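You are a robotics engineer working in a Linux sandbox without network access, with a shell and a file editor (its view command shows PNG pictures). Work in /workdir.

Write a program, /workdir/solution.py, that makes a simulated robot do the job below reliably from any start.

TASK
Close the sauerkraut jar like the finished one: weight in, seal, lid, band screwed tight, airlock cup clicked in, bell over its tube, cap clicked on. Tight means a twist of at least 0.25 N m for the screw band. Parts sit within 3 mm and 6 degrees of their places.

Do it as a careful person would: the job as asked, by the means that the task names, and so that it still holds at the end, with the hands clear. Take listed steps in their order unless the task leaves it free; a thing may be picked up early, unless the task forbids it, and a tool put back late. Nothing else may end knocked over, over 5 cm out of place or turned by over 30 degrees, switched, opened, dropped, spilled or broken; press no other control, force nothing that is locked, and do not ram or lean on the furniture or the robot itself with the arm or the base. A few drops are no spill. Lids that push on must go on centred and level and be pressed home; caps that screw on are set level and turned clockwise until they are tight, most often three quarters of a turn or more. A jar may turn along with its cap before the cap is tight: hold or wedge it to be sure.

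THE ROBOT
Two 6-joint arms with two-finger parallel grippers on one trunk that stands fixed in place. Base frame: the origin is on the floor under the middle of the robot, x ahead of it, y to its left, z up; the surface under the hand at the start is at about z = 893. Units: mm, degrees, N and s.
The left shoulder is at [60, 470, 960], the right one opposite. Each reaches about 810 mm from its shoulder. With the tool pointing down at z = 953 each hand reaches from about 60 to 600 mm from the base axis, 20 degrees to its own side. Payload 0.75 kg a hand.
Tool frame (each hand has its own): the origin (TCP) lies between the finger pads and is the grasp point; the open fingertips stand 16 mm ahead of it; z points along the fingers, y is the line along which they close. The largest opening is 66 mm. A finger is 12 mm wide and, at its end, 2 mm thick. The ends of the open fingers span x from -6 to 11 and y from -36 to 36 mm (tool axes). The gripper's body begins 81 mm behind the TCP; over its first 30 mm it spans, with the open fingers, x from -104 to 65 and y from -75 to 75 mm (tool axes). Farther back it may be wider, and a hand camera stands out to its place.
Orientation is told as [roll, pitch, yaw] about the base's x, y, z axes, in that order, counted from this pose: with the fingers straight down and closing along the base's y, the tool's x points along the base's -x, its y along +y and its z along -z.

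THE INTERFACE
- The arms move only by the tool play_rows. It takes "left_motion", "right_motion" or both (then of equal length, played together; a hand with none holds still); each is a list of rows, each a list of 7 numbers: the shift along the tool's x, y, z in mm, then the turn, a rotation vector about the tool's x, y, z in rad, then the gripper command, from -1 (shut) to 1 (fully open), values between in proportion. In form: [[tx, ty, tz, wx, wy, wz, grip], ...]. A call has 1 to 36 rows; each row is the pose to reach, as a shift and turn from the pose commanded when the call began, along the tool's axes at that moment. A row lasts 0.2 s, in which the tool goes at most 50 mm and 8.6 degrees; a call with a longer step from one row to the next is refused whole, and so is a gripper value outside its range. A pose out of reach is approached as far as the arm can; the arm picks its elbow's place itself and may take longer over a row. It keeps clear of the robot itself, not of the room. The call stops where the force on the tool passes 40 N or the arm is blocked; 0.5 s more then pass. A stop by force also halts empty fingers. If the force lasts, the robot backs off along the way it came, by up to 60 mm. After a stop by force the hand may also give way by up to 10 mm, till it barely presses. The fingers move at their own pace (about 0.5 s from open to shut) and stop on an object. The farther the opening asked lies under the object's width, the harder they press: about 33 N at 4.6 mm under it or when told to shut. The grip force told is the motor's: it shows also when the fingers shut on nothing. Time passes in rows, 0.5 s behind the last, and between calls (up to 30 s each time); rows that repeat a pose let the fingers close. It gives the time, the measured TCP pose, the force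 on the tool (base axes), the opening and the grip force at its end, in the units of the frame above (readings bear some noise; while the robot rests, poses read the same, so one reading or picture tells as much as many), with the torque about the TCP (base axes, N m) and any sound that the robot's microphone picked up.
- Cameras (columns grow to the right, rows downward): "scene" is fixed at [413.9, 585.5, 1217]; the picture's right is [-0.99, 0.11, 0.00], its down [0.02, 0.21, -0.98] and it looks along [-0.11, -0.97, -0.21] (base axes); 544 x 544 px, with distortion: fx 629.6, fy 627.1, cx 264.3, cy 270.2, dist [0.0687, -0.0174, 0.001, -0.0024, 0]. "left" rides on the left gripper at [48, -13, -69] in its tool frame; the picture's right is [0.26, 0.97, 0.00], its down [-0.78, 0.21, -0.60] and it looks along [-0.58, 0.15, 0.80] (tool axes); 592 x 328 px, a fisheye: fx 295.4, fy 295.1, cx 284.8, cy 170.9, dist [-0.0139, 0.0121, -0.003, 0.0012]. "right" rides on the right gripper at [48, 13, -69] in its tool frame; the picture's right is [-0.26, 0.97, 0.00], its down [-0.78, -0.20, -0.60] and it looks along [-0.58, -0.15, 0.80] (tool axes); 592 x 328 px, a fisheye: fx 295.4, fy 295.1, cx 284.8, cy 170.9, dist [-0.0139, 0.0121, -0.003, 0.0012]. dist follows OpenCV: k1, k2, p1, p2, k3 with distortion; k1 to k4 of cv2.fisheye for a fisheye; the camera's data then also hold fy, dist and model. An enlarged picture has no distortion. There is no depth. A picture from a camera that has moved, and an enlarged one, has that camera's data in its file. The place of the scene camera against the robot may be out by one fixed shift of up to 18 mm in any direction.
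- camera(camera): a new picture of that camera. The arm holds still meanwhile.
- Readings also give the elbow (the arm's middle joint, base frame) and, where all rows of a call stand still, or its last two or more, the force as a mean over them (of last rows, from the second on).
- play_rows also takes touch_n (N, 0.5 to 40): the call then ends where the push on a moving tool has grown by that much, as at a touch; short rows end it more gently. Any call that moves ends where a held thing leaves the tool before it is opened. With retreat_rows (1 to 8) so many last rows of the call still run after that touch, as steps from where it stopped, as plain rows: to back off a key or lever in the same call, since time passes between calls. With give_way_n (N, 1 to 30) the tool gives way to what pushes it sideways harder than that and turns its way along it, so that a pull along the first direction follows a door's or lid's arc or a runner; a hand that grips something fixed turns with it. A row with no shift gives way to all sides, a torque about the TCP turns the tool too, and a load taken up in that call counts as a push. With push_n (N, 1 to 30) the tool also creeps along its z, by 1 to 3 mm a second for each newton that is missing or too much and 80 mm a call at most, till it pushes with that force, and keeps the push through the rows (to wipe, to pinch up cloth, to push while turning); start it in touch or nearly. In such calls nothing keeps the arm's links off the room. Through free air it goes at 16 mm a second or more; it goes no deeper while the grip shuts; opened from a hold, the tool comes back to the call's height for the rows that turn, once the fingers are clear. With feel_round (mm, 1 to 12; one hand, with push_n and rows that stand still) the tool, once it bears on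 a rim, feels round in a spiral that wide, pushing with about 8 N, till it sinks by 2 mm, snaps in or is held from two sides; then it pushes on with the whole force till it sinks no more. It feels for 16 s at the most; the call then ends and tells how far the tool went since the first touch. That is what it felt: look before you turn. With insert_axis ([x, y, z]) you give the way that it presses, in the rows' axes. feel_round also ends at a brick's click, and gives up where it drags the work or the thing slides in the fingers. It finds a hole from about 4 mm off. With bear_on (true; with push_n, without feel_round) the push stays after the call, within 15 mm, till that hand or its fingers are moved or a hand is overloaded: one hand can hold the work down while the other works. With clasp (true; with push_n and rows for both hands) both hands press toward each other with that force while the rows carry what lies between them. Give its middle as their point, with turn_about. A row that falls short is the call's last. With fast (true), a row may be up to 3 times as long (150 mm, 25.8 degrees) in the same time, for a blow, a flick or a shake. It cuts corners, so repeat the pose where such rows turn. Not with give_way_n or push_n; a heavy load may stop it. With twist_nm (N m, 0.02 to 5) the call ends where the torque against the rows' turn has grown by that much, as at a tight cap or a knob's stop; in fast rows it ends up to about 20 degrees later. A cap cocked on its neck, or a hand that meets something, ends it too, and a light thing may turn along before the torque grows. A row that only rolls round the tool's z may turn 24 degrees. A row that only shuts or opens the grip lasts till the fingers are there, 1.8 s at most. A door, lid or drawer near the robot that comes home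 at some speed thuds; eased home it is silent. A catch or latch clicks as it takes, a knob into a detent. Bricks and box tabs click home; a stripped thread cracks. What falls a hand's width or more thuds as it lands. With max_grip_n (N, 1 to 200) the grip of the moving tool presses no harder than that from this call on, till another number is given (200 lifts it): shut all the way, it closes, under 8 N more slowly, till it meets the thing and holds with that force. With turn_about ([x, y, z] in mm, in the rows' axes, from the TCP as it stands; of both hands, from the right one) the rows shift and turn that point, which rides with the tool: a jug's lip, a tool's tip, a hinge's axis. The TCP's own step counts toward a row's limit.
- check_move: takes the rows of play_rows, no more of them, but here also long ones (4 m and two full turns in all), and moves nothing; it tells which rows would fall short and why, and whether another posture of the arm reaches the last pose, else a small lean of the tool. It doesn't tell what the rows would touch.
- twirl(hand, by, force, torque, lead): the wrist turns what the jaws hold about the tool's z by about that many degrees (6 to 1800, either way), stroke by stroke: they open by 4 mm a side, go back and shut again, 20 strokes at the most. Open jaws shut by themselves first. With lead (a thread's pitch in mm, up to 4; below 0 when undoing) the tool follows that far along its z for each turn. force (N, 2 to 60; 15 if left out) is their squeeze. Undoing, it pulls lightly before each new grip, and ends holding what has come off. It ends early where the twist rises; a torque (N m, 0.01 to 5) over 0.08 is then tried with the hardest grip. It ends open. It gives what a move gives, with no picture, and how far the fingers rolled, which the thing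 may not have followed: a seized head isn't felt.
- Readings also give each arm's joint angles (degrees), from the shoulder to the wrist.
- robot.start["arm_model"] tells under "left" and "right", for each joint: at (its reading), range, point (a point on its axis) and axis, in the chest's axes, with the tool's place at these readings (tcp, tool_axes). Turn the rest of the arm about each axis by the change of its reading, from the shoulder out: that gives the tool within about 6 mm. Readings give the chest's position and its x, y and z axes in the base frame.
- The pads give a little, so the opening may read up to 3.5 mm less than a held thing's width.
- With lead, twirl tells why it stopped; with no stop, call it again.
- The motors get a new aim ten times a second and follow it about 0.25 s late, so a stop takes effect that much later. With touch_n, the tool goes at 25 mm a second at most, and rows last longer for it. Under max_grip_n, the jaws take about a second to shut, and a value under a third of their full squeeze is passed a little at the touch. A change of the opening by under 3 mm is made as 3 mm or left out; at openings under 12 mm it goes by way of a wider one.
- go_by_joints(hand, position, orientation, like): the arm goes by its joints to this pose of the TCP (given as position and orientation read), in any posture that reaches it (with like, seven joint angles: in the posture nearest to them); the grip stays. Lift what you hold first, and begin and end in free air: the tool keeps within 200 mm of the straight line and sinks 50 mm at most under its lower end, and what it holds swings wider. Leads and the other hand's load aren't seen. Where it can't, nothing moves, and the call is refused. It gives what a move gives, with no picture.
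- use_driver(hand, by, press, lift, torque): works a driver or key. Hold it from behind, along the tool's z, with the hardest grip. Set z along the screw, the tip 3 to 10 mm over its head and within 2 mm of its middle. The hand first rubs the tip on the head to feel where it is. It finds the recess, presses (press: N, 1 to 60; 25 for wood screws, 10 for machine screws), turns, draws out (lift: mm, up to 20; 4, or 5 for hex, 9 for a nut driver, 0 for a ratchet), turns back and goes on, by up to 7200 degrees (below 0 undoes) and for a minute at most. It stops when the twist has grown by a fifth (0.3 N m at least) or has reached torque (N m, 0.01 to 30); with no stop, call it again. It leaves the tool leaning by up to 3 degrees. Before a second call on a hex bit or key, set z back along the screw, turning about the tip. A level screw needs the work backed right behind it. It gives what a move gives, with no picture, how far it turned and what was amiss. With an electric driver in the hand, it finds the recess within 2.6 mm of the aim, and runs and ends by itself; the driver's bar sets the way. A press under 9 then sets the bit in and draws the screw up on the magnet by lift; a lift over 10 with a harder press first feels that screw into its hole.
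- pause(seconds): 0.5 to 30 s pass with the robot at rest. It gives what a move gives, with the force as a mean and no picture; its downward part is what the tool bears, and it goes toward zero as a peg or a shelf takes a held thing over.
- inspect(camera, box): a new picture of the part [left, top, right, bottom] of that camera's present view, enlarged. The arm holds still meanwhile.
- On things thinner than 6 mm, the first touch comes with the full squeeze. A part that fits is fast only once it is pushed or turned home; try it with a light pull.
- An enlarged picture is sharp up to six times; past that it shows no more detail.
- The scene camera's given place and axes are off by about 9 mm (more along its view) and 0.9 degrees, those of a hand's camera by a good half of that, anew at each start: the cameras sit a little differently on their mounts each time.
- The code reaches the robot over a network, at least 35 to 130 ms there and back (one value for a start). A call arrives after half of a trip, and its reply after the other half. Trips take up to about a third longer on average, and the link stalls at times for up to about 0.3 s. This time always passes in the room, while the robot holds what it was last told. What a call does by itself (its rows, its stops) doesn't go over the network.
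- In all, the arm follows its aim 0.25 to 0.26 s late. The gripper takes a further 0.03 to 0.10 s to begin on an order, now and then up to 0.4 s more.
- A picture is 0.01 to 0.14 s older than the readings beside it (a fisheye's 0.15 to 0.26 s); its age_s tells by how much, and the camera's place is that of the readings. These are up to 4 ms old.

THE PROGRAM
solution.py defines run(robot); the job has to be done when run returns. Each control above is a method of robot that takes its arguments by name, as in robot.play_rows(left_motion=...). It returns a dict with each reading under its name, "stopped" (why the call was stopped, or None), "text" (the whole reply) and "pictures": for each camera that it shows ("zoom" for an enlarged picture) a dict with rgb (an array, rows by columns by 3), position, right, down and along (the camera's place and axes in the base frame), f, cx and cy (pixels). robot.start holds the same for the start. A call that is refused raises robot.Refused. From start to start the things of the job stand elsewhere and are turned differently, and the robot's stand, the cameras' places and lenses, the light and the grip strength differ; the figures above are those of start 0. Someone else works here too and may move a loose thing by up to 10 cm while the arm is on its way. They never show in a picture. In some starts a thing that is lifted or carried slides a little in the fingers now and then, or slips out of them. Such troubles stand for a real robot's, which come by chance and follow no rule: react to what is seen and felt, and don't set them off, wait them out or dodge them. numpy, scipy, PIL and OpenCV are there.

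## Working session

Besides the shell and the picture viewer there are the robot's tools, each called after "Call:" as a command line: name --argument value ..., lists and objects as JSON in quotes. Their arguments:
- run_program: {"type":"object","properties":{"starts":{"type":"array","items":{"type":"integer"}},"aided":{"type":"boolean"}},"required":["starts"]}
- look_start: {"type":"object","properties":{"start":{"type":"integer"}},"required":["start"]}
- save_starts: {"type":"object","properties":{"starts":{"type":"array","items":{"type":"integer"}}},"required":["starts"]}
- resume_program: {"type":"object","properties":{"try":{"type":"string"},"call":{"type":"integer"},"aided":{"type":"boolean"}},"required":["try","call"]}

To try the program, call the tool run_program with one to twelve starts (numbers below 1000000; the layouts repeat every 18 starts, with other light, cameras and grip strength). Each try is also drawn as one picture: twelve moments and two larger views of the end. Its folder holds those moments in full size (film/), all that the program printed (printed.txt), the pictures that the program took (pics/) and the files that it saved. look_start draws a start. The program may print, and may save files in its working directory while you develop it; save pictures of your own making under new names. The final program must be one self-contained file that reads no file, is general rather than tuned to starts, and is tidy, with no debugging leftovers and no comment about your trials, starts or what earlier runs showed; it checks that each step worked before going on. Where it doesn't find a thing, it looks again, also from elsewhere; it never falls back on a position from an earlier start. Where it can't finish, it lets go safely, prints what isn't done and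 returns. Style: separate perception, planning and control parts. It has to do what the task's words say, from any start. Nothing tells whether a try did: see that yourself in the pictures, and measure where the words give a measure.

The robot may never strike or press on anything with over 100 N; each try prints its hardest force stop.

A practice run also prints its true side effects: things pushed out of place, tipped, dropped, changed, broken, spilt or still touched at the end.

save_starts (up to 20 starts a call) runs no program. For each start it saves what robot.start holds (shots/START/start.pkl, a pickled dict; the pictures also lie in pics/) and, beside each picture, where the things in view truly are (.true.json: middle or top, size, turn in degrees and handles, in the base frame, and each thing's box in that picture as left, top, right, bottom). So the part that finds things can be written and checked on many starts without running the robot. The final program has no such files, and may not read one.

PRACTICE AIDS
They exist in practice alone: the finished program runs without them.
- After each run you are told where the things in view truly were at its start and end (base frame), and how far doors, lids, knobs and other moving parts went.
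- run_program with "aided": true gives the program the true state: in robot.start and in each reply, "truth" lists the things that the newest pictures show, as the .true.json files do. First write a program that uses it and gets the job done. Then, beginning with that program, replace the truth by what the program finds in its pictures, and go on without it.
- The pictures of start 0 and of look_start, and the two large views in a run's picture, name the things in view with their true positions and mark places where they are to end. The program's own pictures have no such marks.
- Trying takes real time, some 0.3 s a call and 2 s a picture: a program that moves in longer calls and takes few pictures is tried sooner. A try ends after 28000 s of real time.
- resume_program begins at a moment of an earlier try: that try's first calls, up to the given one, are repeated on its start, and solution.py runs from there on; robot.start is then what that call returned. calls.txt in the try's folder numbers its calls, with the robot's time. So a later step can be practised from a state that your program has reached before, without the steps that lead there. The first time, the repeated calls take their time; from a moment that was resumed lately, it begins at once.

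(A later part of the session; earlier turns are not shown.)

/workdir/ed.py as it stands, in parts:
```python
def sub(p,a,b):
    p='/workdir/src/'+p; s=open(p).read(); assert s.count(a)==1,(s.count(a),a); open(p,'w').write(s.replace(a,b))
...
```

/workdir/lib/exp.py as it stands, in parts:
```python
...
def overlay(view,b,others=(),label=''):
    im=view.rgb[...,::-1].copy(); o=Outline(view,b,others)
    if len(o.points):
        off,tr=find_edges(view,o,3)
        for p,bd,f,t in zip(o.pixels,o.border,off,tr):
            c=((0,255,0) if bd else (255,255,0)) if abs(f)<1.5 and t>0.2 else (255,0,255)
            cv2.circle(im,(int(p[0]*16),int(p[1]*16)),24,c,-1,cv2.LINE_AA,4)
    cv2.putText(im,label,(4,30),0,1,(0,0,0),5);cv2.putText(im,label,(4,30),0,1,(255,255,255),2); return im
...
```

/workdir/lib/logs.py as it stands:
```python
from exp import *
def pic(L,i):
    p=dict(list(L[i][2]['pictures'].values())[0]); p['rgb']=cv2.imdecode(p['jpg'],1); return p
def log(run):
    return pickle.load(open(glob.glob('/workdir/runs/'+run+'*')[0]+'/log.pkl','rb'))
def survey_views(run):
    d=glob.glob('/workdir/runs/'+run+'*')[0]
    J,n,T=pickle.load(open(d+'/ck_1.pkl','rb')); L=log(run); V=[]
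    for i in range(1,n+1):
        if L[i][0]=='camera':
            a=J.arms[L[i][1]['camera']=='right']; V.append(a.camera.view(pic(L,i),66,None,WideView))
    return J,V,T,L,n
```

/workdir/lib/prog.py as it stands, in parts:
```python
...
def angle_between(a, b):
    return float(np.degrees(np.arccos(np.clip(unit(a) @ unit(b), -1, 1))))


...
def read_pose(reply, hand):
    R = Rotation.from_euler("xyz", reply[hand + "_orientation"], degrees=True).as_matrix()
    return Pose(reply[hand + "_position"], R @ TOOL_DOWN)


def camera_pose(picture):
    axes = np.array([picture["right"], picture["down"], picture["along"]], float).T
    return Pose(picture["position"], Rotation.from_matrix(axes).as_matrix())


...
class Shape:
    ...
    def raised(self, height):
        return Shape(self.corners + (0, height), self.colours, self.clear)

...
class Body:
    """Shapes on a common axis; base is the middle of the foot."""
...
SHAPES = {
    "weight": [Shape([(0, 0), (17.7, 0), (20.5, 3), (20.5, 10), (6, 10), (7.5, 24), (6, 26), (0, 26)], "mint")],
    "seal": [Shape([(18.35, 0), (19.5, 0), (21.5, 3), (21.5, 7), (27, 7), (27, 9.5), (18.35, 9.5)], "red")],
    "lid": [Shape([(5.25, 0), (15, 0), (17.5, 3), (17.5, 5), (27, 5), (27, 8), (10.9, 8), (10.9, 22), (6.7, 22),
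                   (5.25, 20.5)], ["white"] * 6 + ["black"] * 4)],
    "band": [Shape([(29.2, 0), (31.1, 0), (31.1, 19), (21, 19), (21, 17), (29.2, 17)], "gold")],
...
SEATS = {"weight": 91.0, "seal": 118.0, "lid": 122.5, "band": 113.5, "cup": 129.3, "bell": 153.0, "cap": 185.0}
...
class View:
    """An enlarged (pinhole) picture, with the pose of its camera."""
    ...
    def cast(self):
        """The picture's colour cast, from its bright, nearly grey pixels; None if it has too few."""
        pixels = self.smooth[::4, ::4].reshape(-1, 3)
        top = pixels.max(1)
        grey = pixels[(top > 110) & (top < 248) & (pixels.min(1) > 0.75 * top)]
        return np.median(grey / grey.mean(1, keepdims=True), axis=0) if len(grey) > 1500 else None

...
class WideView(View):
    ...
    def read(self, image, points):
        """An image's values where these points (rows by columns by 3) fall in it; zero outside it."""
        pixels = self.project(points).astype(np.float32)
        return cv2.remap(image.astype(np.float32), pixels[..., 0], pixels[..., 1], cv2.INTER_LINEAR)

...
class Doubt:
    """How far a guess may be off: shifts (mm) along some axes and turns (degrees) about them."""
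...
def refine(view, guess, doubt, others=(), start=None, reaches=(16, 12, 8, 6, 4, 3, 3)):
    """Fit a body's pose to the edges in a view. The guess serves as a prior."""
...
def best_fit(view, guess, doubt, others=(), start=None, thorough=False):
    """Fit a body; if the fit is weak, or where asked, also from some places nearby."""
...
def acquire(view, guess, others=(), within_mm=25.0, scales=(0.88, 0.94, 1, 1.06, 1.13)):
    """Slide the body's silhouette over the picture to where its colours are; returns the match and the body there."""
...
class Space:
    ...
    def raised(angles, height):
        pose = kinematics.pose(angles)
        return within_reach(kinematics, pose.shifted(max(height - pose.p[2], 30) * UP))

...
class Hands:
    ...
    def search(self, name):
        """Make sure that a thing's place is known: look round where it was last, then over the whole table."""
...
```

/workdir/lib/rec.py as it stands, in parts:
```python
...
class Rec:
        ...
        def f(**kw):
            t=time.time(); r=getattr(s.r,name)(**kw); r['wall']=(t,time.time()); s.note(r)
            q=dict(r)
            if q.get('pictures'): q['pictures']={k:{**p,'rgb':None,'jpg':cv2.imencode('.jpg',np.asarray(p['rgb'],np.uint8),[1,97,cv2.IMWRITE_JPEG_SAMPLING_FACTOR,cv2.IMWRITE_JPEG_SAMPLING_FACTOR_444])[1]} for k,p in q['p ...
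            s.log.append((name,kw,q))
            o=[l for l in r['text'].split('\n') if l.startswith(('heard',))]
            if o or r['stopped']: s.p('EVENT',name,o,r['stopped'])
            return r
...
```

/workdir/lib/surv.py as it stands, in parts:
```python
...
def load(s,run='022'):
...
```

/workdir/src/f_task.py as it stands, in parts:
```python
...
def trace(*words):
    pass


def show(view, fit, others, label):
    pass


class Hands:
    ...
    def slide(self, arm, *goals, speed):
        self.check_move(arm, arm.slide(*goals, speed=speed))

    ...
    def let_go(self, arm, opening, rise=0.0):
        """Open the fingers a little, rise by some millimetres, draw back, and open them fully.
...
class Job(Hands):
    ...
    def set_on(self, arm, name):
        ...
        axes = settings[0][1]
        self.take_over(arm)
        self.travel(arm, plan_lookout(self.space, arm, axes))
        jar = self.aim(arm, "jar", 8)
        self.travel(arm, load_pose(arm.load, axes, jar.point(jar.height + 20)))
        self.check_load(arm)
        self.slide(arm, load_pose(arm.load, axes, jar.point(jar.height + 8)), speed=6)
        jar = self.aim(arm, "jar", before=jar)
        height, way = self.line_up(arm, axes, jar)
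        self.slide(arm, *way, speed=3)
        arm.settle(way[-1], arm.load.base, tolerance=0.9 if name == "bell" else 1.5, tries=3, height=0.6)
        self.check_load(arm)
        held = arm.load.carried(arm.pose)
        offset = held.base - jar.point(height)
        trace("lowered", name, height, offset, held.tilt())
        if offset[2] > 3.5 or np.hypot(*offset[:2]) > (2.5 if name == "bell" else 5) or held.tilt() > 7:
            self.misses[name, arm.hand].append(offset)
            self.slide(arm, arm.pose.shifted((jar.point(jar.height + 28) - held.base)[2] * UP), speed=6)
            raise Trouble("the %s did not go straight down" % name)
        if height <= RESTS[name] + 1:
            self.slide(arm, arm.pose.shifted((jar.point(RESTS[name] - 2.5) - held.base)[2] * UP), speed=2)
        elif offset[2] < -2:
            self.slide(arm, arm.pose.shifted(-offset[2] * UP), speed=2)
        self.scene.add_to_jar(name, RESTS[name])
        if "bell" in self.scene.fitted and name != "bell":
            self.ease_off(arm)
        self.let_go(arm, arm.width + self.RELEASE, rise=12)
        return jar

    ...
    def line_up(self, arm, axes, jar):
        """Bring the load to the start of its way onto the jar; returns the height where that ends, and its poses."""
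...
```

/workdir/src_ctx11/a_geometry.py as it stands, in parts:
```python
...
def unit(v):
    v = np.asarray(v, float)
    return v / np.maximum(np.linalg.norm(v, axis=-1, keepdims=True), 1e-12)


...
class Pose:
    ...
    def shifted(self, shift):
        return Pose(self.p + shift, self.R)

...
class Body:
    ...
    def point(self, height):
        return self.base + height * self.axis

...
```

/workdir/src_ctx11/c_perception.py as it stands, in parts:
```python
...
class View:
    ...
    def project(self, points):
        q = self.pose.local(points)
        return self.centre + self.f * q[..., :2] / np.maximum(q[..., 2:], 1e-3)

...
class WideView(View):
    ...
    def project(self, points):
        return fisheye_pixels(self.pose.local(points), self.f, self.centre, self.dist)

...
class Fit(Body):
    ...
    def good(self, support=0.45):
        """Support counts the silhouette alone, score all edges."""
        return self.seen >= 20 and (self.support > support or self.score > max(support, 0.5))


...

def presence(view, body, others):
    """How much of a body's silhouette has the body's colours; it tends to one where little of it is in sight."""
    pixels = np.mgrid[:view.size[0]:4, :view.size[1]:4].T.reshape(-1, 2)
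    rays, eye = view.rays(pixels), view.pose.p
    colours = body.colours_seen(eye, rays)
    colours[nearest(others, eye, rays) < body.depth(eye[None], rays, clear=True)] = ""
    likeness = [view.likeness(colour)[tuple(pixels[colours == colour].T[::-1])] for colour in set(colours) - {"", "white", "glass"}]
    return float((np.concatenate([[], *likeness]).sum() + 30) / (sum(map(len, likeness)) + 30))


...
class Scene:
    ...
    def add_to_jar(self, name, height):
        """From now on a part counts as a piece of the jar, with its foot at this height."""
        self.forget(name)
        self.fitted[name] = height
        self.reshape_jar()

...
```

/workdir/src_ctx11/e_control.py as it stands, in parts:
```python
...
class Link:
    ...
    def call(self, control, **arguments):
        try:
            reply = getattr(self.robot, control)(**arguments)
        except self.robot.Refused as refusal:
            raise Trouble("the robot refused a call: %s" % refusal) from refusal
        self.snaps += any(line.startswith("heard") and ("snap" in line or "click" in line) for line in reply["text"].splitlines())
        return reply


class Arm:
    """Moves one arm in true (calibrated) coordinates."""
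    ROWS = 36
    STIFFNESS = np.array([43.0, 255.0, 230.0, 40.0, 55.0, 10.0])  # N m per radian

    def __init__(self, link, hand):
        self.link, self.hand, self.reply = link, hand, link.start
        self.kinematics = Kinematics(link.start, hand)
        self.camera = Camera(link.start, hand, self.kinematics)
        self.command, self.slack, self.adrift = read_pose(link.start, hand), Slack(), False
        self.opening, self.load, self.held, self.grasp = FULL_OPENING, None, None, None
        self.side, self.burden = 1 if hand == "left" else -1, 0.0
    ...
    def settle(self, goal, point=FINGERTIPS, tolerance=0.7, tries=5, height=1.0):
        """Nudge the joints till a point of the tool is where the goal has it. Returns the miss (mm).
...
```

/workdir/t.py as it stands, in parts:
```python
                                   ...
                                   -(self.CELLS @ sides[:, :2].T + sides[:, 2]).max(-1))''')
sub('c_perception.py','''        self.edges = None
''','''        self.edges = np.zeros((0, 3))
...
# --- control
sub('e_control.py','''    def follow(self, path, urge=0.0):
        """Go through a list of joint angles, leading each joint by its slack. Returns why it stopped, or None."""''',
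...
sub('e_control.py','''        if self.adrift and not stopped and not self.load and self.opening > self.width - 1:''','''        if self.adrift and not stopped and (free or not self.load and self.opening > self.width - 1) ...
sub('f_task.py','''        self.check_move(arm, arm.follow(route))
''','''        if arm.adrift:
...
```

Call:
resume_program --try "045_start53" --call 469 --aided true

```text
start 53: the program ran to its end; ended at 963 s after 110 calls; force stops 0; side effects: none; picture: runs/052_start53/film.png
truly, at the start (base frame, mm): sauerkraut jar middle [427.0, 35.0, 955.0], turned 99.0 degrees; pickle weight middle [504.0, -157.0, 906.0], turned 23.0 degrees; jar seal middle [334.0, -1.0, 898.0], turned -134.0 degrees; airlock lid middle [359.0, -136.0, 904.0], turned 136.0 degrees; airlock bell middle [439.0, -238.0, 908.0], turned -47.0 degrees; screw band middle [671.0, 75.0, 902.0], turned -92.0 degrees; airlock cup middle [404.0, 146.0, 910.0], turned 93.0 degrees; dust cap middle [490.0, -61.0, 899.0], turned -171.0 degrees; waffle iron lid middle [470.0, -348.0, 982.0], turned to -0.0 degrees (shut 0.0, open 100.0); airlock stand middle [532.0, 110.0, 903.0], turned -180.0 degrees; waffle iron dial middle [528.0, -262.0, 929.0], turned to 0.0 degrees (shut 0.0, open 90.0); waffle iron middle [470.0, -365.0, 929.0], turned -180.0 degrees; finished kraut jar middle [620.0, -30.0, 992.0], turned -135.0 degrees; batter jug middle [634.0, -159.0, 943.0], turned 110.0 degrees
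truly, at the end (base frame, mm): sauerkraut jar middle [381.0, -72.0, 955.0], turned 75.0 degrees; pickle weight middle [381.0, -71.0, 996.0], turned 97.0 degrees; airlock lid middle [380.0, -72.0, 1026.0], turned 159.0 degrees; airlock bell middle [381.0, -72.0, 1061.0], turned 32.0 degrees; screw band middle [381.0, -72.0, 1016.0], turned 34.0 degrees; airlock cup middle [380.0, -72.0, 1055.0], turned 63.0 degrees; dust cap middle [380.0, -72.0, 1084.0], turned -149.0 degrees; waffle iron lid middle [470.0, -348.0, 982.0], turned to -0.0 degrees (shut 0.0, open 100.0); waffle iron middle [470.0, -365.0, 929.0], turned -180.0 degrees; waffle iron dial middle [528.0, -262.0, 929.0], turned to 0.0 degrees (shut 0.0, open 90.0)
truly, parts that move: waffle iron lid turns from 0 (shut) to 100 (open) degrees: -0 at the start, -0 to -0 on the way, -0 at the end; waffle iron dial turns from 0 (shut) to 90 (open) degrees: 0 at the start, 0 to 0 on the way, 0 at the end; top baking drawer slides from 0 (shut) to 392 (open) mm: 0 at the start, 0 to 0 on the way, 0 at the end; second baking drawer slides from 0 (shut) to 392 (open) mm: 0 at the start, 0 to 0 on the way, 0 at the end
undone []
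```

```bash
cd /workdir && d=$(ls -d runs/* | tail -1); cut -c1-200 $d/out.txt | sed -n '/lined up cap/,$p' | head -40; cat > t_tilt.py <<'E'
import sys,pickle; sys.path.insert(0,'/workdir/lib')
from prog import *
import prog
from exp import overlay
S=pickle.load(open(sys.argv[1]+'/shots.pkl','rb')); ref=None; ims=[]
for tag,p,jar,pose,T,lens in S:
    v=View(p,camera_pose(p)); v.white=v.cast() if v.cast() is not None else 1.0
    g=Body(SHAPES['jar']+[SHAPES[n][0].raised(SEATS[n]) for n in ('lid','band')],jar.base)
    if ref is None:
        start=acquire(v,g,(),35)[1]; f=ref=best_fit(v,start,Doubt(20,1.5))
    else: f=refine(v,ref,Doubt(3,1.5),reaches=(8,6,4,3,3))
    right=v.pose.R[:,0]
    print(tag,p['rgb'].shape,'lean at cap %.2f foot %.2f'%(190*(f.axis-ref.axis)@right,(f.base-ref.base)@right),'sup %.2f %.2f %d'%(f.support,f.score,f.seen),np.round(f.base-jar.base,1))
    ims.append(overlay(v,f,(),tag[:9]))
cv2.imwrite('/tmp/t.png',np.hstack([ims[0],ims[2]]))
E
python3 t_tilt.py $d
```

```text
[496] lined up cap [-0.3   0.12 -1.07]
[497] load cap [-0.02 -0.19 -0.05] turned 1.0 sup 0.73 0.74 152 w 39.8
[498]    S before jar [382. -72.] cup-jar [-1. -1.] t 0 cap-jar [ -4.   5. 140.] t 14 bell-cup [1. 0.] t 0
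[499]    S before jar [382. -72.] cup-jar [-1. -1.] t 0 cap-jar [ -4.   5. 140.] t 14 bell-cup [1. 0.] t 0
[501] load cap [0.09 0.27 0.12] turned 1.65 sup 0.94 0.71 150 w 39.8
[501] lowered cap 186.8 [-0.75  0.51  1.15] 0.48
[502] ahead [ 0.51 -0.86  0.  ]
[503]    S hooked jar [382. -72.] cup-jar [-1. -1.] t 0 cap-jar [ -1.  -1. 131.] t 0 bell-cup [1. 0.] t 0
[509]    S offset -1 [-0.3  0.6  1.7] jar [382. -72.] cup-jar [-1. -1.] t 0 cap-jar [ -1.   0. 133.] t 0 bell-cup [1. 0.] t 0
[512]    S offset -2 [-1.   1.5  0.7] jar [382. -72.] cup-jar [-1.  0.] t 0 cap-jar [ -2.   1. 130.] t 1 bell-cup [0. 0.] t 0
[518]    S offset -3 [-1.1  2.1  0.1] jar [382. -72.] cup-jar [-1.  0.] t 0 cap-jar [ -2.   1. 129.] t 1 bell-cup [0. 0.] t 0
[523]    S offset -4 [-2.1  3.5  0.4] jar [381. -71.] cup-jar [-1.  1.] t 1 cap-jar [ -2.   2. 130.] t 1 bell-cup [0. 0.] t 1
[529]    S offset -5 [-2.1  4.   0.2] jar [381. -71.] cup-jar [-1.  1.] t 1 cap-jar [ -2.   2. 130.] t 1 bell-cup [0. 0.] t 1
[531]    S offset -6 [-2.8  5.   0.5] jar [381. -71.] cup-jar [-2.  2.] t 1 cap-jar [ -3.   3. 130.] t 1 bell-cup [1. 0.] t 1
[537]    S offset -4 [-3.1  4.6  0.6] jar [381. -71.] cup-jar [-2.  2.] t 1 cap-jar [ -3.   3. 130.] t 1 bell-cup [1. 0.] t 1
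[543]    S offset -3 [-2.   3.1  0.3] jar [381. -71.] cup-jar [-1.  0.] t 1 cap-jar [ -2.   1. 130.] t 1 bell-cup [0. 0.] t 1
[549]    S offset -2 [-0.8  1.4  1.6] jar [381. -72.] cup-jar [0. 0.] t 0 cap-jar [  0.   0. 132.] t 0 bell-cup [0. 0.] t 0
[551]    S open jar [381. -72.] cup-jar [-1.  0.] t 0 cap-jar [  0.   0. 130.] t 0 bell-cup [1. 0.] t 0
[555] seat cap [-0.36  0.14 -0.2 ] 0.41 0.97 0.74 150
[555] pressing right 18.0
[558] aim jar [-1.01  3.05  0.47] tilt 0.66 sup 0.84 0.69 233 [0.07 0.07 0.12]
[560] aim jar [ 0.1   0.08 -0.08] tilt 0.39 sup 0.84 0.66 295 [0.06 0.05 0.09]
[570] press cap 4 [-1.3  -1.54  1.17] [-6.9, -9.1, -6.5] None
[571] press cap 8 [-1.36 -1.31 -0.8 ] [-6.1, -7.3, -2.5] None
[572] press cap 12 [-1.16 -1.07 -1.11] [-1.4, -2.7, 7.6] None
[573] press cap 16 [-1.33 -1.23 -1.19] [1.2, -0.3, 13.7] None
[574] press cap 20 [-1.58 -1.53 -1.38] [3.2, 3.0, 19.5] None
[575] EVENT play_rows ['heard: snap'] None
[575] press cap 24 [-1.38 -1.78 -1.87] [1.9, 2.0, 22.3] None
[578] CHECKPOINT 8 578
[578] TIME 921.0 958.5 wall 176.69 cpu 4.36 table 893.07
[578]   ERR jar [-1.46 -1.5   0.72] [0. 0. 1.] tilt 0
[578]   TRUE cap [-1.  0.] z [185. 197.] tilt 0 yaw -149.0
[579] UNDONE []
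[579] TIME 921.0 962.5 wall 178.42 cpu 4.4 table 893.07
[579]   ERR jar [-1.46 -1.5   0.72] [0. 0. 1.] tilt 0
[579]   TRUE weight [0. 1.] z [ 90. 116.] tilt 0 yaw 97.0
[579]   TRUE seal [1. 0.] z [118. 127.] tilt 0 yaw -141.0
[579]   TRUE lid [-1.  0.] z [122. 144.] tilt 0 yaw 159.0
[579]   TRUE band [0. 0.] z [113. 132.] tilt 0 yaw 34.0
before (544, 544, 3) lean at cap 0.00 foot 0.00 sup 0.80 0.69 202 [6.5 9.  9.9]
before (544, 544, 3) lean at cap 0.01 foot 0.00 sup 0.79 0.68 203 [ 6.5  9.2 10. ]
hooked (544, 544, 3) lean at cap 0.00 foot -0.06 sup 0.81 0.69 202 [ 6.6  9.2 10. ]
offset -1 [-0.3  0.6  1.7] (544, 544, 3) lean at cap -0.00 foot -0.05 sup 0.81 0.70 202 [ 6.5  9.2 10. ]
offset -2 [-1.   1.5  0.7] (544, 544, 3) lean at cap 0.76 foot 0.02 sup 0.80 0.69 203 [ 6.4  8.7 10. ]
offset -3 [-1.1  2.1  0.1] (544, 544, 3) lean at cap 0.59 foot 0.15 sup 0.81 0.70 202 [6.2 8.6 9.9]
offset -4 [-2.1  3.5  0.4] (544, 544, 3) lean at cap 1.81 foot 0.34 sup 0.81 0.72 201 [5.9 8.  9.8]
offset -5 [-2.1  4.   0.2] (544, 544, 3) lean at cap 1.71 foot 0.58 sup 0.80 0.70 201 [5.7 8.  9.8]
offset -6 [-2.8  5.   0.5] (544, 544, 3) lean at cap 2.46 foot 0.63 sup 0.82 0.72 201 [5.6 7.8 9.8]
offset -4 [-3.1  4.6  0.6] (544, 544, 3) lean at cap 2.19 foot 0.80 sup 0.81 0.70 201 [5.5 8.2 9.8]
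offset -3 [-2.   3.1  0.3] (544, 544, 3) lean at cap 1.13 foot 0.89 sup 0.81 0.69 201 [5.5 8.7 9.8]
offset -2 [-0.8  1.4  1.6] (544, 544, 3) lean at cap -0.13 foot 0.89 sup 0.81 0.68 202 [5.7 9.6 9.9]
open (544, 544, 3) lean at cap -0.13 foot 0.89 sup 0.80 0.68 201 [5.7 9.6 9.9]
```

View /tmp/t.png

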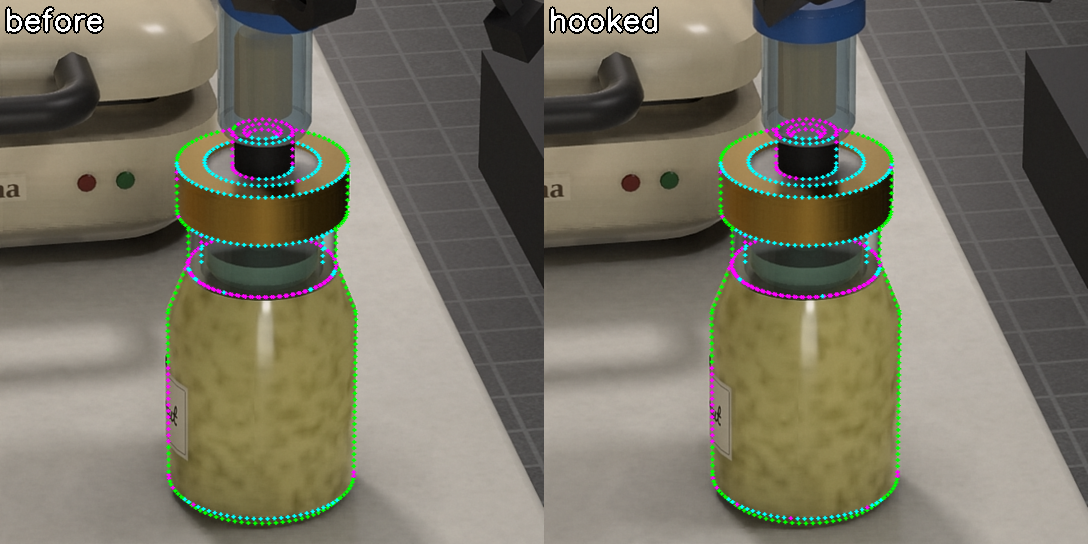

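```bash
cd /workdir && grep -n "def pivot" -A8 src/a_geometry.py; grep -n "def upper_part" -A10 src/a_geometry.py; cat > t_tilt.py <<'E'
import sys,pickle; sys.path.insert(0,'/workdir/lib')
from prog import *
import prog
from exp import overlay
S=pickle.load(open(sys.argv[1]+'/shots.pkl','rb')); ref=None; ims=[]
for tag,p,jar,pose,T,lens in S:
    v=View(p,camera_pose(p)); v.white=v.cast() if v.cast() is not None else 1.0
    g=Body(SHAPES['jar']+[SHAPES[n][0].raised(SEATS[n]) for n in ('lid','band','cup')],jar.base)
    if ref is None:
        start=acquire(v,g,(),35)[1]; ref=best_fit(v,start,Doubt(20,1.5))
        ref=refine(v,ref,Doubt(3,1.5),reaches=(4,3,3,3)); v0=v
    s=''
    for D in (Doubt(3,1.5),Doubt(0.5,1.5),Doubt((0.5,0.3,0.5),3)):
        f=refine(v,ref,D,reaches=(8,6,4,3,3)); s+=' | %s'%np.round(190*(f.axis-ref.axis)[:2],1)
    c=np.array(T['airlock cup']['centre'])-T['sauerkraut jar']['centre']
    print('%-28s'%tag,s,'sup %.2f %.2f %d'%(f.support,f.score,f.seen),'true',c[:2])
E
python3 t_tilt.py runs/052_start53
```

```text
266:    def pivot(self):
267-        """The point of the axis, near the top, that pictures tell best."""
268-        return self.point(max(0.75 * self.height, self.height - 16))
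269-
270-    def placed(self, pivot, axis):
271-        return Body(self.shapes, pivot - (self.pivot() - self.base) @ self.axis * unit(axis), axis)
272-
273-    def turned(self, R):
274-        return self.carried(Pose().turned(R, self.middle()))
282:    def upper_part(self):
283-        return Body(self.shapes[-3:], self.base, self.axis)
284-
285-    def lies(self):
286-        return abs(self.axis[2]) < 0.7
287-
288-    def carried(self, pose):
289-        """The same body after the frame it is given in is placed at pose."""
290-        return Body(self.shapes, pose.apply(self.base), pose.R @ self.axis)
291-
292-    def hull(self, count=12):
before                        | [-0.  0.] | [-0. -0.] | [-0.  0.] sup 0.77 0.60 225 true [-1. -1.]
before                        | [-0. -0.] | [-0. -0.] | [-0. -0.] sup 0.76 0.60 225 true [-1. -1.]
hooked                        | [ 0.  -0.1] | [ 0.  -0.1] | [ 0.  -0.1] sup 0.75 0.57 225 true [-1. -1.]
offset -1 [-0.3  0.6  1.7]    | [ 0.1 -0.1] | [ 0.  -0.1] | [ 0.  -0.1] sup 0.76 0.57 225 true [-1. -1.]
offset -2 [-1.   1.5  0.7]    | [-0.7  0.9] | [-0.5  0.8] | [-0.5  0.8] sup 0.78 0.60 223 true [-1.  0.]
offset -3 [-1.1  2.1  0.1]    | [-0.5  1. ] | [-0.3  0.9] | [-0.3  0.9] sup 0.78 0.60 224 true [-1.  0.]
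offset -4 [-2.1  3.5  0.4]    | [-1.5  2.4] | [0.7 2.2] | [0.8 2.2] sup 0.68 0.54 224 true [-1.  1.]
offset -5 [-2.1  4.   0.2]    | [-1.4  2.5] | [0.8 2.3] | [0.9 2.2] sup 0.68 0.52 225 true [-1.  1.]
offset -6 [-2.8  5.   0.5]    | [-1.2  3.9] | [1.1 2.3] | [1.2 2.2] sup 0.65 0.49 225 true [-2.  2.]
offset -4 [-3.1  4.6  0.6]    | [-1.4  3.2] | [1.1 2.1] | [1.2 1.9] sup 0.70 0.49 225 true [-2.  2.]
offset -3 [-2.   3.1  0.3]    | [-1.   1.7] | [1.2 1.3] | [1.2 1.3] sup 0.70 0.53 225 true [-1.  0.]
offset -2 [-0.8  1.4  1.6]    | [-0.1 -0.2] | [ 0.2 -0.2] | [ 0.2 -0.3] sup 0.81 0.60 225 true [0. 0.]
open                          | [-0.1 -0.2] | [ 0.2 -0.3] | [ 0.2 -0.3] sup 0.79 0.60 225 true [-1.  0.]
```

```bash
cd /workdir && cp src_ctx11/f_task.py src/f_task.py && python3 - <<'E'
import sys; sys.path.insert(0,'/workdir')
from ed import *
sub('c_perception.py','''def presence(view, body, others):
''','''def find_afar(view, body):
    """Fit a body in a picture of the fixed camera, whose place is only roughly known."""
    rough = best_fit(view, acquire(view, body, (), 35)[1], Doubt(20, 1.5))
    return refine(view, rough, Doubt(3, 1.5), reaches=(4, 3, 3, 3))


def sway(view, before):
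    """How far (mm) a body's top has tipped aside since an earlier picture from the same place; zero if that is unclear."""
    fit = best_fit(view, before, Doubt(3, 1.5))
    show(view, fit, (), "sway")
    return (fit.axis - before.axis) * (1, 1, 0) * before.height * (before.good() and fit.good())


def presence(view, body, others):
''')
sub('e_control.py','''        return reply


class Arm:''','''        return reply

    def watch(self, body):
        """An enlarged picture of an upright body from the fixed camera."""
        whole = View(self.start["pictures"]["scene"], camera_pose(self.start["pictures"]["scene"]))
        ends = whole.project([body.point(-30), body.point(body.height + 20)])
        side = int(np.clip(np.ptp(ends[:, 1]), 64, whole.size.min()))
        corner = np.clip(ends.mean(0) - side / 2, 0, whole.size - side).astype(int)
        picture = self.call("inspect", camera="scene", box=[*corner.tolist(), *(corner + side).tolist()])["pictures"]["zoom"]
        cast = whole.cast()
        return View(picture, camera_pose(picture), 1.0 if cast is None else cast)


class Arm:''')
sub('f_task.py','''        height, way = self.line_up(arm, axes, jar)
        self.slide(arm, *way, speed=3)
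''','''        upright = find_afar(self.link.watch(jar), jar) if name == "cap" else None
        height, way = self.line_up(arm, axes, jar)
        self.slide(arm, *way, speed=3)
''')
sub('f_task.py','''        self.scene.add_to_jar(name, RESTS[name])
        self.let_go(arm, arm.width + self.RELEASE, rise=12)
        return jar
''','''        if upright:
            self.stand_flat(arm, jar, upright)
        self.scene.add_to_jar(name, RESTS[name])
        self.let_go(arm, arm.width + self.RELEASE, rise=12)
        return jar

    def stand_flat(self, arm, jar, upright):
        """Where the hand has tipped the jar, ease it back. If it rocked back by itself, the loose bell would slide aside."""
        for _ in range(6):
            aside = sway(self.link.watch(jar), upright)
            trace("sway", aside, upright.support, upright.score, upright.seen, upright.base - jar.base)
            if np.linalg.norm(aside) < 0.5:
                return
            back = -unit(aside) * min(np.linalg.norm(aside) + 0.3, 3)
            arm.settle(arm.pose.shifted(back), arm.load.base, tolerance=0.5, tries=2)
''')
E
grep -n "__bool__\|__len__" src/*.py; grep -n "class Body" -A22 src/a_geometry.py; ./dev.sh 046_start36/ck_7.pkl 7 99
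```

```text
249:class Body:
250-    """Shapes on a common axis; base is the middle of the foot."""
251-
252-    def __init__(self, shapes, base, axis=UP):
253-        self.shapes, self.base, self.axis = shapes, np.array(base, float), unit(axis)
254-        corners = np.concatenate([shape.corners for shape in shapes])
255-        self.radius, self.height, self.low = *corners.max(0), corners[:, 1].min()
256-
257-    def frame(self):
258-        return Pose(self.base, np.array([*across(self.axis), self.axis]).T)
259-
260-    def point(self, height):
261-        return self.base + height * self.axis
262-
263-    def middle(self):
264-        return self.point((self.low + self.height) / 2)
265-
266-    def pivot(self):
267-        """The point of the axis, near the top, that pictures tell best."""
268-        return self.point(max(0.75 * self.height, self.height - 16))
269-
270-    def placed(self, pivot, axis):
271-        return Body(self.shapes, pivot - (self.pivot() - self.base) @ self.axis * unit(axis), axis)
```

Call:
resume_program --try "046_start36" --call 409 --aided true

```text
start 36: the program ran to its end; ended at 826 s after 99 calls; force stops 0; side effects: none; picture: runs/053_start36/film.png
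truly, at the start (base frame, mm): sauerkraut jar middle [480.0, -112.0, 955.0], turned 111.0 degrees; pickle weight middle [347.0, -34.0, 906.0], turned 177.0 degrees; jar seal middle [332.0, -145.0, 898.0], turned -82.0 degrees; airlock lid middle [413.0, -291.0, 904.0], turned 121.0 degrees; airlock bell middle [407.0, -53.0, 908.0], turned 25.0 degrees; screw band middle [455.0, 27.0, 902.0], turned 176.0 degrees; airlock cup middle [546.0, -32.0, 910.0], turned 84.0 degrees; dust cap middle [414.0, -195.0, 899.0], turned 171.0 degrees; waffle iron lid middle [470.0, -449.0, 982.0], turned to -0.0 degrees (shut 0.0, open 100.0); waffle iron middle [470.0, -466.0, 929.0], turned 180.0 degrees; finished kraut jar middle [620.0, -130.0, 992.0], turned -135.0 degrees; airlock stand middle [532.0, 10.0, 903.0], turned 180.0 degrees; batter jug middle [634.0, -259.0, 943.0], turned 110.0 degrees
truly, at the end (base frame, mm): sauerkraut jar middle [425.0, -119.0, 955.0], turned 110.0 degrees; pickle weight middle [425.0, -120.0, 996.0], turned 156.0 degrees; jar seal middle [425.0, -119.0, 1016.0], turned -92.0 degrees; airlock lid middle [425.0, -120.0, 1026.0], turned -136.0 degrees; airlock bell middle [426.0, -120.0, 1061.0], turned 93.0 degrees; screw band middle [425.0, -119.0, 1016.0], turned -48.0 degrees; airlock cup middle [425.0, -120.0, 1055.0], turned 169.0 degrees; dust cap middle [425.0, -120.0, 1084.0], turned 149.0 degrees; waffle iron lid middle [470.0, -449.0, 982.0], turned to -0.0 degrees (shut 0.0, open 100.0); waffle iron middle [470.0, -466.0, 929.0], turned 180.0 degrees; waffle iron dial middle [528.0, -363.0, 929.0], turned to 0.0 degrees (shut 0.0, open 90.0)
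truly, parts that move: waffle iron lid turns from 0 (shut) to 100 (open) degrees: -0 at the start, -0 to -0 on the way, -0 at the end; top baking drawer slides from 0 (shut) to 392 (open) mm: 0 at the start, 0 to 0 on the way, 0 at the end; vacuum canister lid turns from 0 (shut) to 102 (open) degrees: -0 at the start, -0 to -0 on the way, -0 at the end; vacuum release button slides from 0 (shut) to 3 (open) mm: -0 at the start, -0 to -0 on the way, -0 at the end; coffee mill crank turns from 0 (shut) to 360 (open) degrees: -0 at the start, -0 to -0 on the way, -0 at the end; second baking drawer slides from 0 (shut) to 392 (open) mm: 0 at the start, 0 to 0 on the way, 0 at the end; waffle iron dial turns from 0 (shut) to 90 (open) degrees: 0 at the start, 0 to 0 on the way, 0 at the end
undone []
```

```bash
cd /workdir && cat > t_b4.py <<'E'
import sys,re; sys.path.insert(0,'/workdir/lib')
from logs import *
for pre in sys.argv[1:]:
 for d in sorted(glob.glob('/workdir/runs/'+pre+'*')):
    L=pickle.load(open(d+'/log.pkl','rb')); out=open(d+'/out.txt').read()
    m=re.match(r'\[(\d+)\] restore gap',out); base=int(m.group(1))-1 if m else 0
    print('==',d[-12:])
    for l in out.splitlines():
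        mm=re.match(r'\[(\d+)\] (lined up cap|lowered bell|seat bell|lowered cap|sway|seat cap|press cap|PRINT (cap|bell)|UNDONE|Trace)',l)
        if not mm: continue
        k=min(int(mm.group(1))-base,len(L)-1)
        while k>0:
            T={NAMES.get(t['name']):t for t in (L[k][2].get('truth') or [])}
            if 'bell' in T and 'cup' in T: break
            k-=1
        if k==0: print(l[:100]); continue
        c=np.array(T['cup']['centre'])
        print('%-78s'%l[:78],'cup',c[:2],'t',T['cup']['tilt'],'bell',(T['bell']['centre']-c)[:2],'t',T['bell']['tilt'],'cap',(T['cap']['centre']-c) if 'cap' in T else '')
E
python3 t_b4.py $(ls runs | tail -1)
```

```text
== /053_start36
[435] lined up cap [ 0.37  0.74 -0.1 ]                                         cup [ 425. -120.] t 0 bell [1. 1.] t 0 cap [ 7.  8. 40.]
[441] lowered cap 186.8 [-2.59 -1.72  3.96] 19.82                              cup [ 425. -120.] t 0 bell [1. 1.] t 0 cap [ 2.  2. 34.]
[442] PRINT cap clicked on: the cap did not go straight down                   cup [ 425. -120.] t 0 bell [1. 0.] t 0 cap [ 0.  0. 55.]
[474] lined up cap [-0.24  0.02 -0.86]                                         cup [ 425. -120.] t 0 bell [1. 0.] t 0 cap [ 7.  7. 40.]
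[478] lowered cap 186.8 [0.07 0.04 0.35] 1.62                                  cup [ 426. -119.] t 1 bell [1. 0.] t 1 cap [ 0.  1. 31.]
[480] sway [ 0.99  0.8  -0.  ] 0.83 0.65 219 [16.96  9.1   8.86]               cup [ 426. -119.] t 1 bell [1. 0.] t 1 cap [ 1.  0. 30.]
[483] sway [ 0.13  0.13 -0.  ] 0.83 0.65 219 [16.96  9.1   8.86]               cup [ 425. -120.] t 0 bell [1. 1.] t 0 cap [ 0.  1. 30.]
[487] seat cap [-0.35  0.    0.75] 0.28 0.99 0.8 157                           cup [ 425. -120.] t 0 bell [1. 1.] t 0 cap [ 0.  0. 30.]
[501] press cap 4 [-1.68 -1.03 -1.18] [0.1, -0.9, 0.7] None                    cup [ 425. -120.] t 0 bell [1. 1.] t 0 cap [ 0.  0. 30.]
[502] press cap 8 [-1.95 -1.69 -2.75] [1.4, 2.5, 4.8] None                     cup [ 425. -120.] t 0 bell [1. 1.] t 0 cap [ 0.  0. 30.]
[503] press cap 12 [-2.1  -1.87 -3.23] [-7.3, -6.4, 1.1] None                  cup [ 425. -120.] t 0 bell [1. 1.] t 0 cap [ 0.  0. 30.]
[504] press cap 16 [-2.   -1.87 -4.53] [-0.3, 0.5, 10.5] None                  cup [ 425. -120.] t 0 bell [1. 1.] t 0 cap [ 0.  0. 29.]
[508] UNDONE []                                                                cup [ 425. -120.] t 0 bell [1. 0.] t 0 cap [ 0.  0. 29.]
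```

```bash
cd /workdir && cat > t_cap.py <<'E'
import sys,re; sys.path.insert(0,'/workdir/lib')
from logs import *
part=sys.argv[1]
for pre in sys.argv[2:]:
 for d in sorted(glob.glob('/workdir/runs/'+pre+'*')):
    try: L=pickle.load(open(d+'/log.pkl','rb')); out=open(d+'/out.txt').read()
    except Exception: continue
    m=re.match(r'\[(\d+)\] restore gap',out); base=int(m.group(1))-1 if m else 0
    for n,m in enumerate(re.finditer(r'\[(\d+)\] lined up %s \[(.*?)\]'%part,out)):
        k=int(m.group(1))-base; e=L[k]; h='left' if 'left_motion' in e[1] else 'right'
        if e[0]!='play_rows': continue
        T={NAMES.get(t['name']):t for t in (e[2].get('truth') or [])}
        ref='cup' if part in('cap','bell') else 'jar'
        if part not in T or ref not in T: continue
        P=read_pose(e[2],h); hinge=unit(P.R[:,1]*(1,1,0)); ah=np.cross(hinge,UP); ah*=np.sign(ah@P.R[:,2])
        o=np.array(T[part]['centre'])-T[ref]['centre']; res=np.array([float(x) for x in m.group(2).split()])
        a=o@ah; want=(7.45 if part=='cap' else 4.66 if part=='band' else 0)*np.sign(a)
        nxt=re.search(r'lowered %s.*\n(.*)'%part,out[m.end():]); 
        print(d[-11:],n,h[0],'lean %2.0f'%angle_between(P.R[:,2],-UP),'side %2d'%np.sign(a),'ahead err %5.1f'%(a-want),'(res %4.1f)'%(res@ah),'lateral %4.1f'%(o@hinge),'z',o[2],'tilt',T[part]['tilt'],'ahead',np.round(ah[:2],1),'MISS' if nxt and 'did not go' in nxt.group(1) else '')
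E
python3 t_cap.py cap 038 04 05
```

```text
038_start10 0 l lean 11 side  1 ahead err   0.9 (res  0.2) lateral  1.6 z 40.0 tilt 13 ahead [ 0.6 -0.8] 
/038_start3 0 l lean 50 side -1 ahead err   2.5 (res -0.1) lateral  0.7 z 41.0 tilt 14 ahead [ 0.7 -0.7] 
/038_start8 0 l lean 54 side -1 ahead err   1.0 (res -0.5) lateral  1.9 z 41.0 tilt 14 ahead [ 0.7 -0.7] 
/038_start9 0 l lean 57 side -1 ahead err   1.8 (res -0.1) lateral -0.2 z 41.0 tilt 14 ahead [ 0.7 -0.7] 
040_start20 0 l lean 38 side  1 ahead err   2.5 (res  0.6) lateral  0.5 z 40.0 tilt 14 ahead [ 0.6 -0.8] MISS
040_start20 1 l lean 72 side -1 ahead err   6.1 (res -0.5) lateral -0.5 z 41.0 tilt 14 ahead [ 0.4 -0.9] 
040_start29 0 l lean 28 side  1 ahead err   2.4 (res  0.1) lateral  0.1 z 39.0 tilt 14 ahead [ 0.7 -0.7] 
040_start35 0 l lean 62 side -1 ahead err   1.5 (res -0.5) lateral -2.3 z 41.0 tilt 15 ahead [ 0.5 -0.9] 
044_start30 0 r lean 63 side -1 ahead err   1.7 (res  0.2) lateral -1.9 z 42.0 tilt 16 ahead [0.5 0.9] 
044_start31 0 l lean 35 side -1 ahead err   1.8 (res  0.1) lateral  0.1 z 41.0 tilt 14 ahead [ 0.7 -0.7] 
044_start32 0 r lean 62 side -1 ahead err   2.7 (res  0.2) lateral -1.8 z 40.0 tilt 14 ahead [0.5 0.8] 
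044_start33 0 r lean 39 side -1 ahead err   1.0 (res  0.0) lateral -0.1 z 40.0 tilt 15 ahead [0.8 0.6] 
044_start34 0 r lean 33 side -1 ahead err   1.6 (res -0.0) lateral -0.2 z 40.0 tilt 14 ahead [0.5 0.8] 
044_start78 0 r lean 38 side -1 ahead err   2.5 (res  0.0) lateral -0.6 z 41.0 tilt 14 ahead [0.7 0.7] 
045_start40 0 l lean 38 side -1 ahead err   1.8 (res -0.2) lateral -0.2 z 41.0 tilt 15 ahead [ 0.7 -0.7] 
045_start43 0 l lean 25 side  1 ahead err  -1.1 (res -0.2) lateral  0.7 z 41.0 tilt 13 ahead [ 0.7 -0.7] 
045_start47 0 l lean 35 side  1 ahead err   2.0 (res  0.3) lateral  0.7 z 41.0 tilt 14 ahead [ 0.5 -0.9] 
045_start51 0 r lean 28 side  1 ahead err   1.1 (res -0.1) lateral -0.4 z 41.0 tilt 14 ahead [0.8 0.6] 
045_start53 0 l lean 63 side -1 ahead err   3.5 (res  0.1) lateral  1.2 z 39.0 tilt 15 ahead [ 0.5 -0.9] 
045_start56 0 l lean 31 side  1 ahead err   3.1 (res  0.8) lateral -1.5 z 40.0 tilt 14 ahead [ 0.8 -0.6] MISS
045_start56 1 l lean 78 side -1 ahead err   3.9 (res -0.1) lateral -0.6 z 41.0 tilt 13 ahead [ 0.4 -0.9] 
046_start36 0 r lean 31 side  1 ahead err   3.2 (res  0.6) lateral -0.4 z 41.0 tilt 14 ahead [0.7 0.7] MISS
046_start36 1 r lean 75 side -1 ahead err   4.0 (res -0.6) lateral -1.2 z 43.0 tilt 14 ahead [1.  0.3] 
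046_start38 0 r lean 61 side -1 ahead err   2.2 (res -0.0) lateral -1.0 z 41.0 tilt 13 ahead [0.5 0.8] MISS
046_start38 1 r lean 55 side  1 ahead err   7.3 (res -1.3) lateral -1.8 z 50.0 tilt 12 ahead [0.9 0.5] MISS
046_start38 2 r lean 90 side -1 ahead err   2.5 (res -0.9) lateral -0.8 z 43.0 tilt 13 ahead [0.9 0.5] MISS
046_start38 3 r lean 62 side  1 ahead err  10.9 (res  0.1) lateral  0.8 z 45.0 tilt 14 ahead [0.9 0.5] MISS
046_start38 4 r lean 82 side  1 ahead err   4.6 (res -1.0) lateral -0.6 z 45.0 tilt 14 ahead [0.9 0.5] 
046_start38 5 l lean 24 side  1 ahead err   2.4 (res  0.5) lateral  2.0 z 41.0 tilt 166 ahead [ 0.7 -0.7] MISS
046_start38 6 l lean 52 side -1 ahead err  -1.0 (res -0.2) lateral -0.1 z 41.0 tilt 166 ahead [ 0.7 -0.7] MISS
046_start38 7 l lean 25 side  1 ahead err   1.7 (res -0.1) lateral -0.8 z 41.0 tilt 166 ahead [ 0.7 -0.7] MISS
046_start41 0 r lean 55 side -1 ahead err   2.5 (res -0.6) lateral  0.7 z 40.0 tilt 14 ahead [0.5 0.9] 
046_start42 0 r lean 17 side  1 ahead err   1.0 (res  0.5) lateral -1.5 z 40.0 tilt 13 ahead [0.7 0.7] 
046_start52 0 r lean 34 side -1 ahead err   0.2 (res -0.6) lateral -0.4 z 40.0 tilt 15 ahead [0.6 0.8] 
046_start53 0 r lean 57 side -1 ahead err   2.1 (res -0.1) lateral -0.8 z 41.0 tilt 14 ahead [0.5 0.9] 
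051_start53 0 l lean 55 side -1 ahead err   2.1 (res  0.1) lateral  0.9 z 42.0 tilt 14 ahead [ 0.5 -0.9] 
052_start53 0 l lean 57 side -1 ahead err   0.8 (res -0.3) lateral  0.6 z 40.0 tilt 14 ahead [ 0.5 -0.9] 
053_start36 0 r lean 30 side  1 ahead err   3.1 (res  0.8) lateral  1.1 z 40.0 tilt 14 ahead [0.7 0.7] MISS
053_start36 1 r lean  9 side  1 ahead err   2.4 (res -0.2) lateral  0.2 z 40.0 tilt 16 ahead [0.7 0.7] 
```

```bash
cd /workdir && for p in band bell cup lid seal; do python3 t_cap.py $p 038 04 > /tmp/o.txt; python3 - $p <<'E'
import re,sys,numpy as np
R=[(float(re.search(r'ahead err\s+(\S+)',l).group(1))-float(re.search(r'res\s+(\S+)\)',l).group(1)),float(re.search(r'lateral\s+(\S+)',l).group(1)),'MISS' in l, l.split()[2]) for l in open('/tmp/o.txt') if l.split()[1]=='0']
a=np.array([r[:2] for r in R]); print(sys.argv[1],len(R),'mean',a.mean(0).round(2),'median',np.median(a,0),'sd',a.std(0).round(2),'misses',[r[:2] for r in R if r[2]])
E
done; grep -h "load cap\|aim cap\|aim jar\|lined up cap" runs/046_start36/out.txt | tail -22 | cut -c1-150; ls runs/053_start36/ov | head -20
```

```text
band 30 mean [ 0.11 -0.22] median [-0.7  -0.15] sd [2.28 1.05] misses [(4.6000000000000005, -3.4), (3.6, -0.7)]
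bell 25 mean [-0.17  0.01] median [-0.2  0. ] sd [0.71 0.79] misses []
cup 26 mean [ 0.27 -0.15] median [0.15 0.  ] sd [0.96 0.96] misses [(2.5, 0.9)]
lid 31 mean [-0.15 -0.01] median [-0.1  0. ] sd [0.55 0.82] misses []
seal 31 mean [-0.48 -0.27] median [-0.5  0. ] sd [0.66 0.62] misses [(-0.1, 0.0), (-1.7, -1.4)]
[345] aim jar [-0.76  0.69 -0.24] tilt 0.47 sup 0.8 0.73 140 [0.07 0.07 0.14]
[361] aim jar [1.38 0.07 0.33] tilt 0.05 sup 0.94 0.5 201 [0.06 0.04 0.11]
[363] aim jar [0.28 0.14 0.11] tilt 0.23 sup 0.88 0.49 265 [0.06 0.04 0.1 ]
[397] aim jar [0.08 0.11 0.04] tilt 0.4 sup 1.0 0.84 80 [0.28 0.23 0.21]
[401] aim jar [-0.24 -0.67  0.22] tilt 0.1 sup 0.92 0.78 87 [0.18 0.13 0.12]
[412] aim cap [-1.35 -0.35  1.31] tilt 0.42 sup 0.85 0.65 165 [0.29 0.1  0.17]
[414] aim cap [-1.28 -0.27  0.52] tilt 0.31 sup 0.79 0.59 207 [0.22 0.08 0.1 ]
[424] load cap [ 0.6  -0.36 -0.05] turned 0.25 sup 0.7 0.68 153 w 39.5
[426] aim jar [-1.3  -0.28 -0.34] tilt 0.33 sup 0.92 0.66 118 [0.19 0.14 0.15]
[428] load cap [1.2  0.18 0.57] turned 1.74 sup 0.93 0.69 156 w 39.3
[430] aim jar [ 0.57 -0.3   0.04] tilt 0.33 sup 0.86 0.47 113 [0.14 0.12 0.14]
[436] lined up cap [0.79 0.05 1.04]
[437] load cap [ 0.    0.02 -0.02] turned 0.37 sup 0.92 0.68 154 w 39.3
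[442] load cap [ 0.79  0.42 -1.24] turned 17.28 sup 0.74 0.74 139 w 39.3
[445] aim jar [ 0.48 -0.16  0.47] tilt 0.23 sup 0.96 0.78 109 [0.34 0.07 0.09]
[447] load cap [0.03 0.07 0.09] turned 0.53 sup 0.77 0.77 133 w 39.3
[449] aim jar [ 0.01 -0.    0.13] tilt 0.21 sup 0.93 0.79 121 [0.21 0.05 0.06]
[455] lined up cap [-0.5  -0.33  0.5 ]
[456] load cap [0.01 0.05 0.  ] turned 0.1 sup 0.77 0.77 132 w 39.3
[459] load cap [ 0.02 -0.07 -0.05] turned 0.5 sup 0.8 0.8 132 w 39.3
[466] aim jar [1.81 0.42 0.06] tilt 0.14 sup 0.78 0.63 326 [0.08 0.05 0.13]
[468] aim jar [-0.77  0.05  0.4 ] tilt 0.06 sup 0.74 0.59 365 [0.06 0.05 0.09]
414_cap.jpg
416_cap.jpg
422_held.jpg
424_jar.jpg
426_held.jpg
428_jar.jpg
436_held.jpg
441_held.jpg
444_held.jpg
451_cap.jpg
453_cap.jpg
461_held.jpg
463_jar.jpg
465_held.jpg
467_jar.jpg
475_held.jpg
478_held.jpg
480_sway.jpg
483_sway.jpg
487_cap.jpg
```

```bash
cd /workdir && python3 - <<'E'
import cv2,numpy as np
f=['414_cap','426_held','424_jar','428_jar']
ims=[cv2.imread('runs/053_start36/ov/%s.jpg'%n) for n in f]
print([i.shape for i in ims])
ims=[cv2.resize(i,(640,640)) for i in ims]
cv2.imwrite('/tmp/t.png',np.vstack([np.hstack(ims[:2]),np.hstack(ims[2:])]))
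E
```

```text
[(592, 592, 3), (592, 592, 3), (592, 592, 3), (592, 592, 3)]
```

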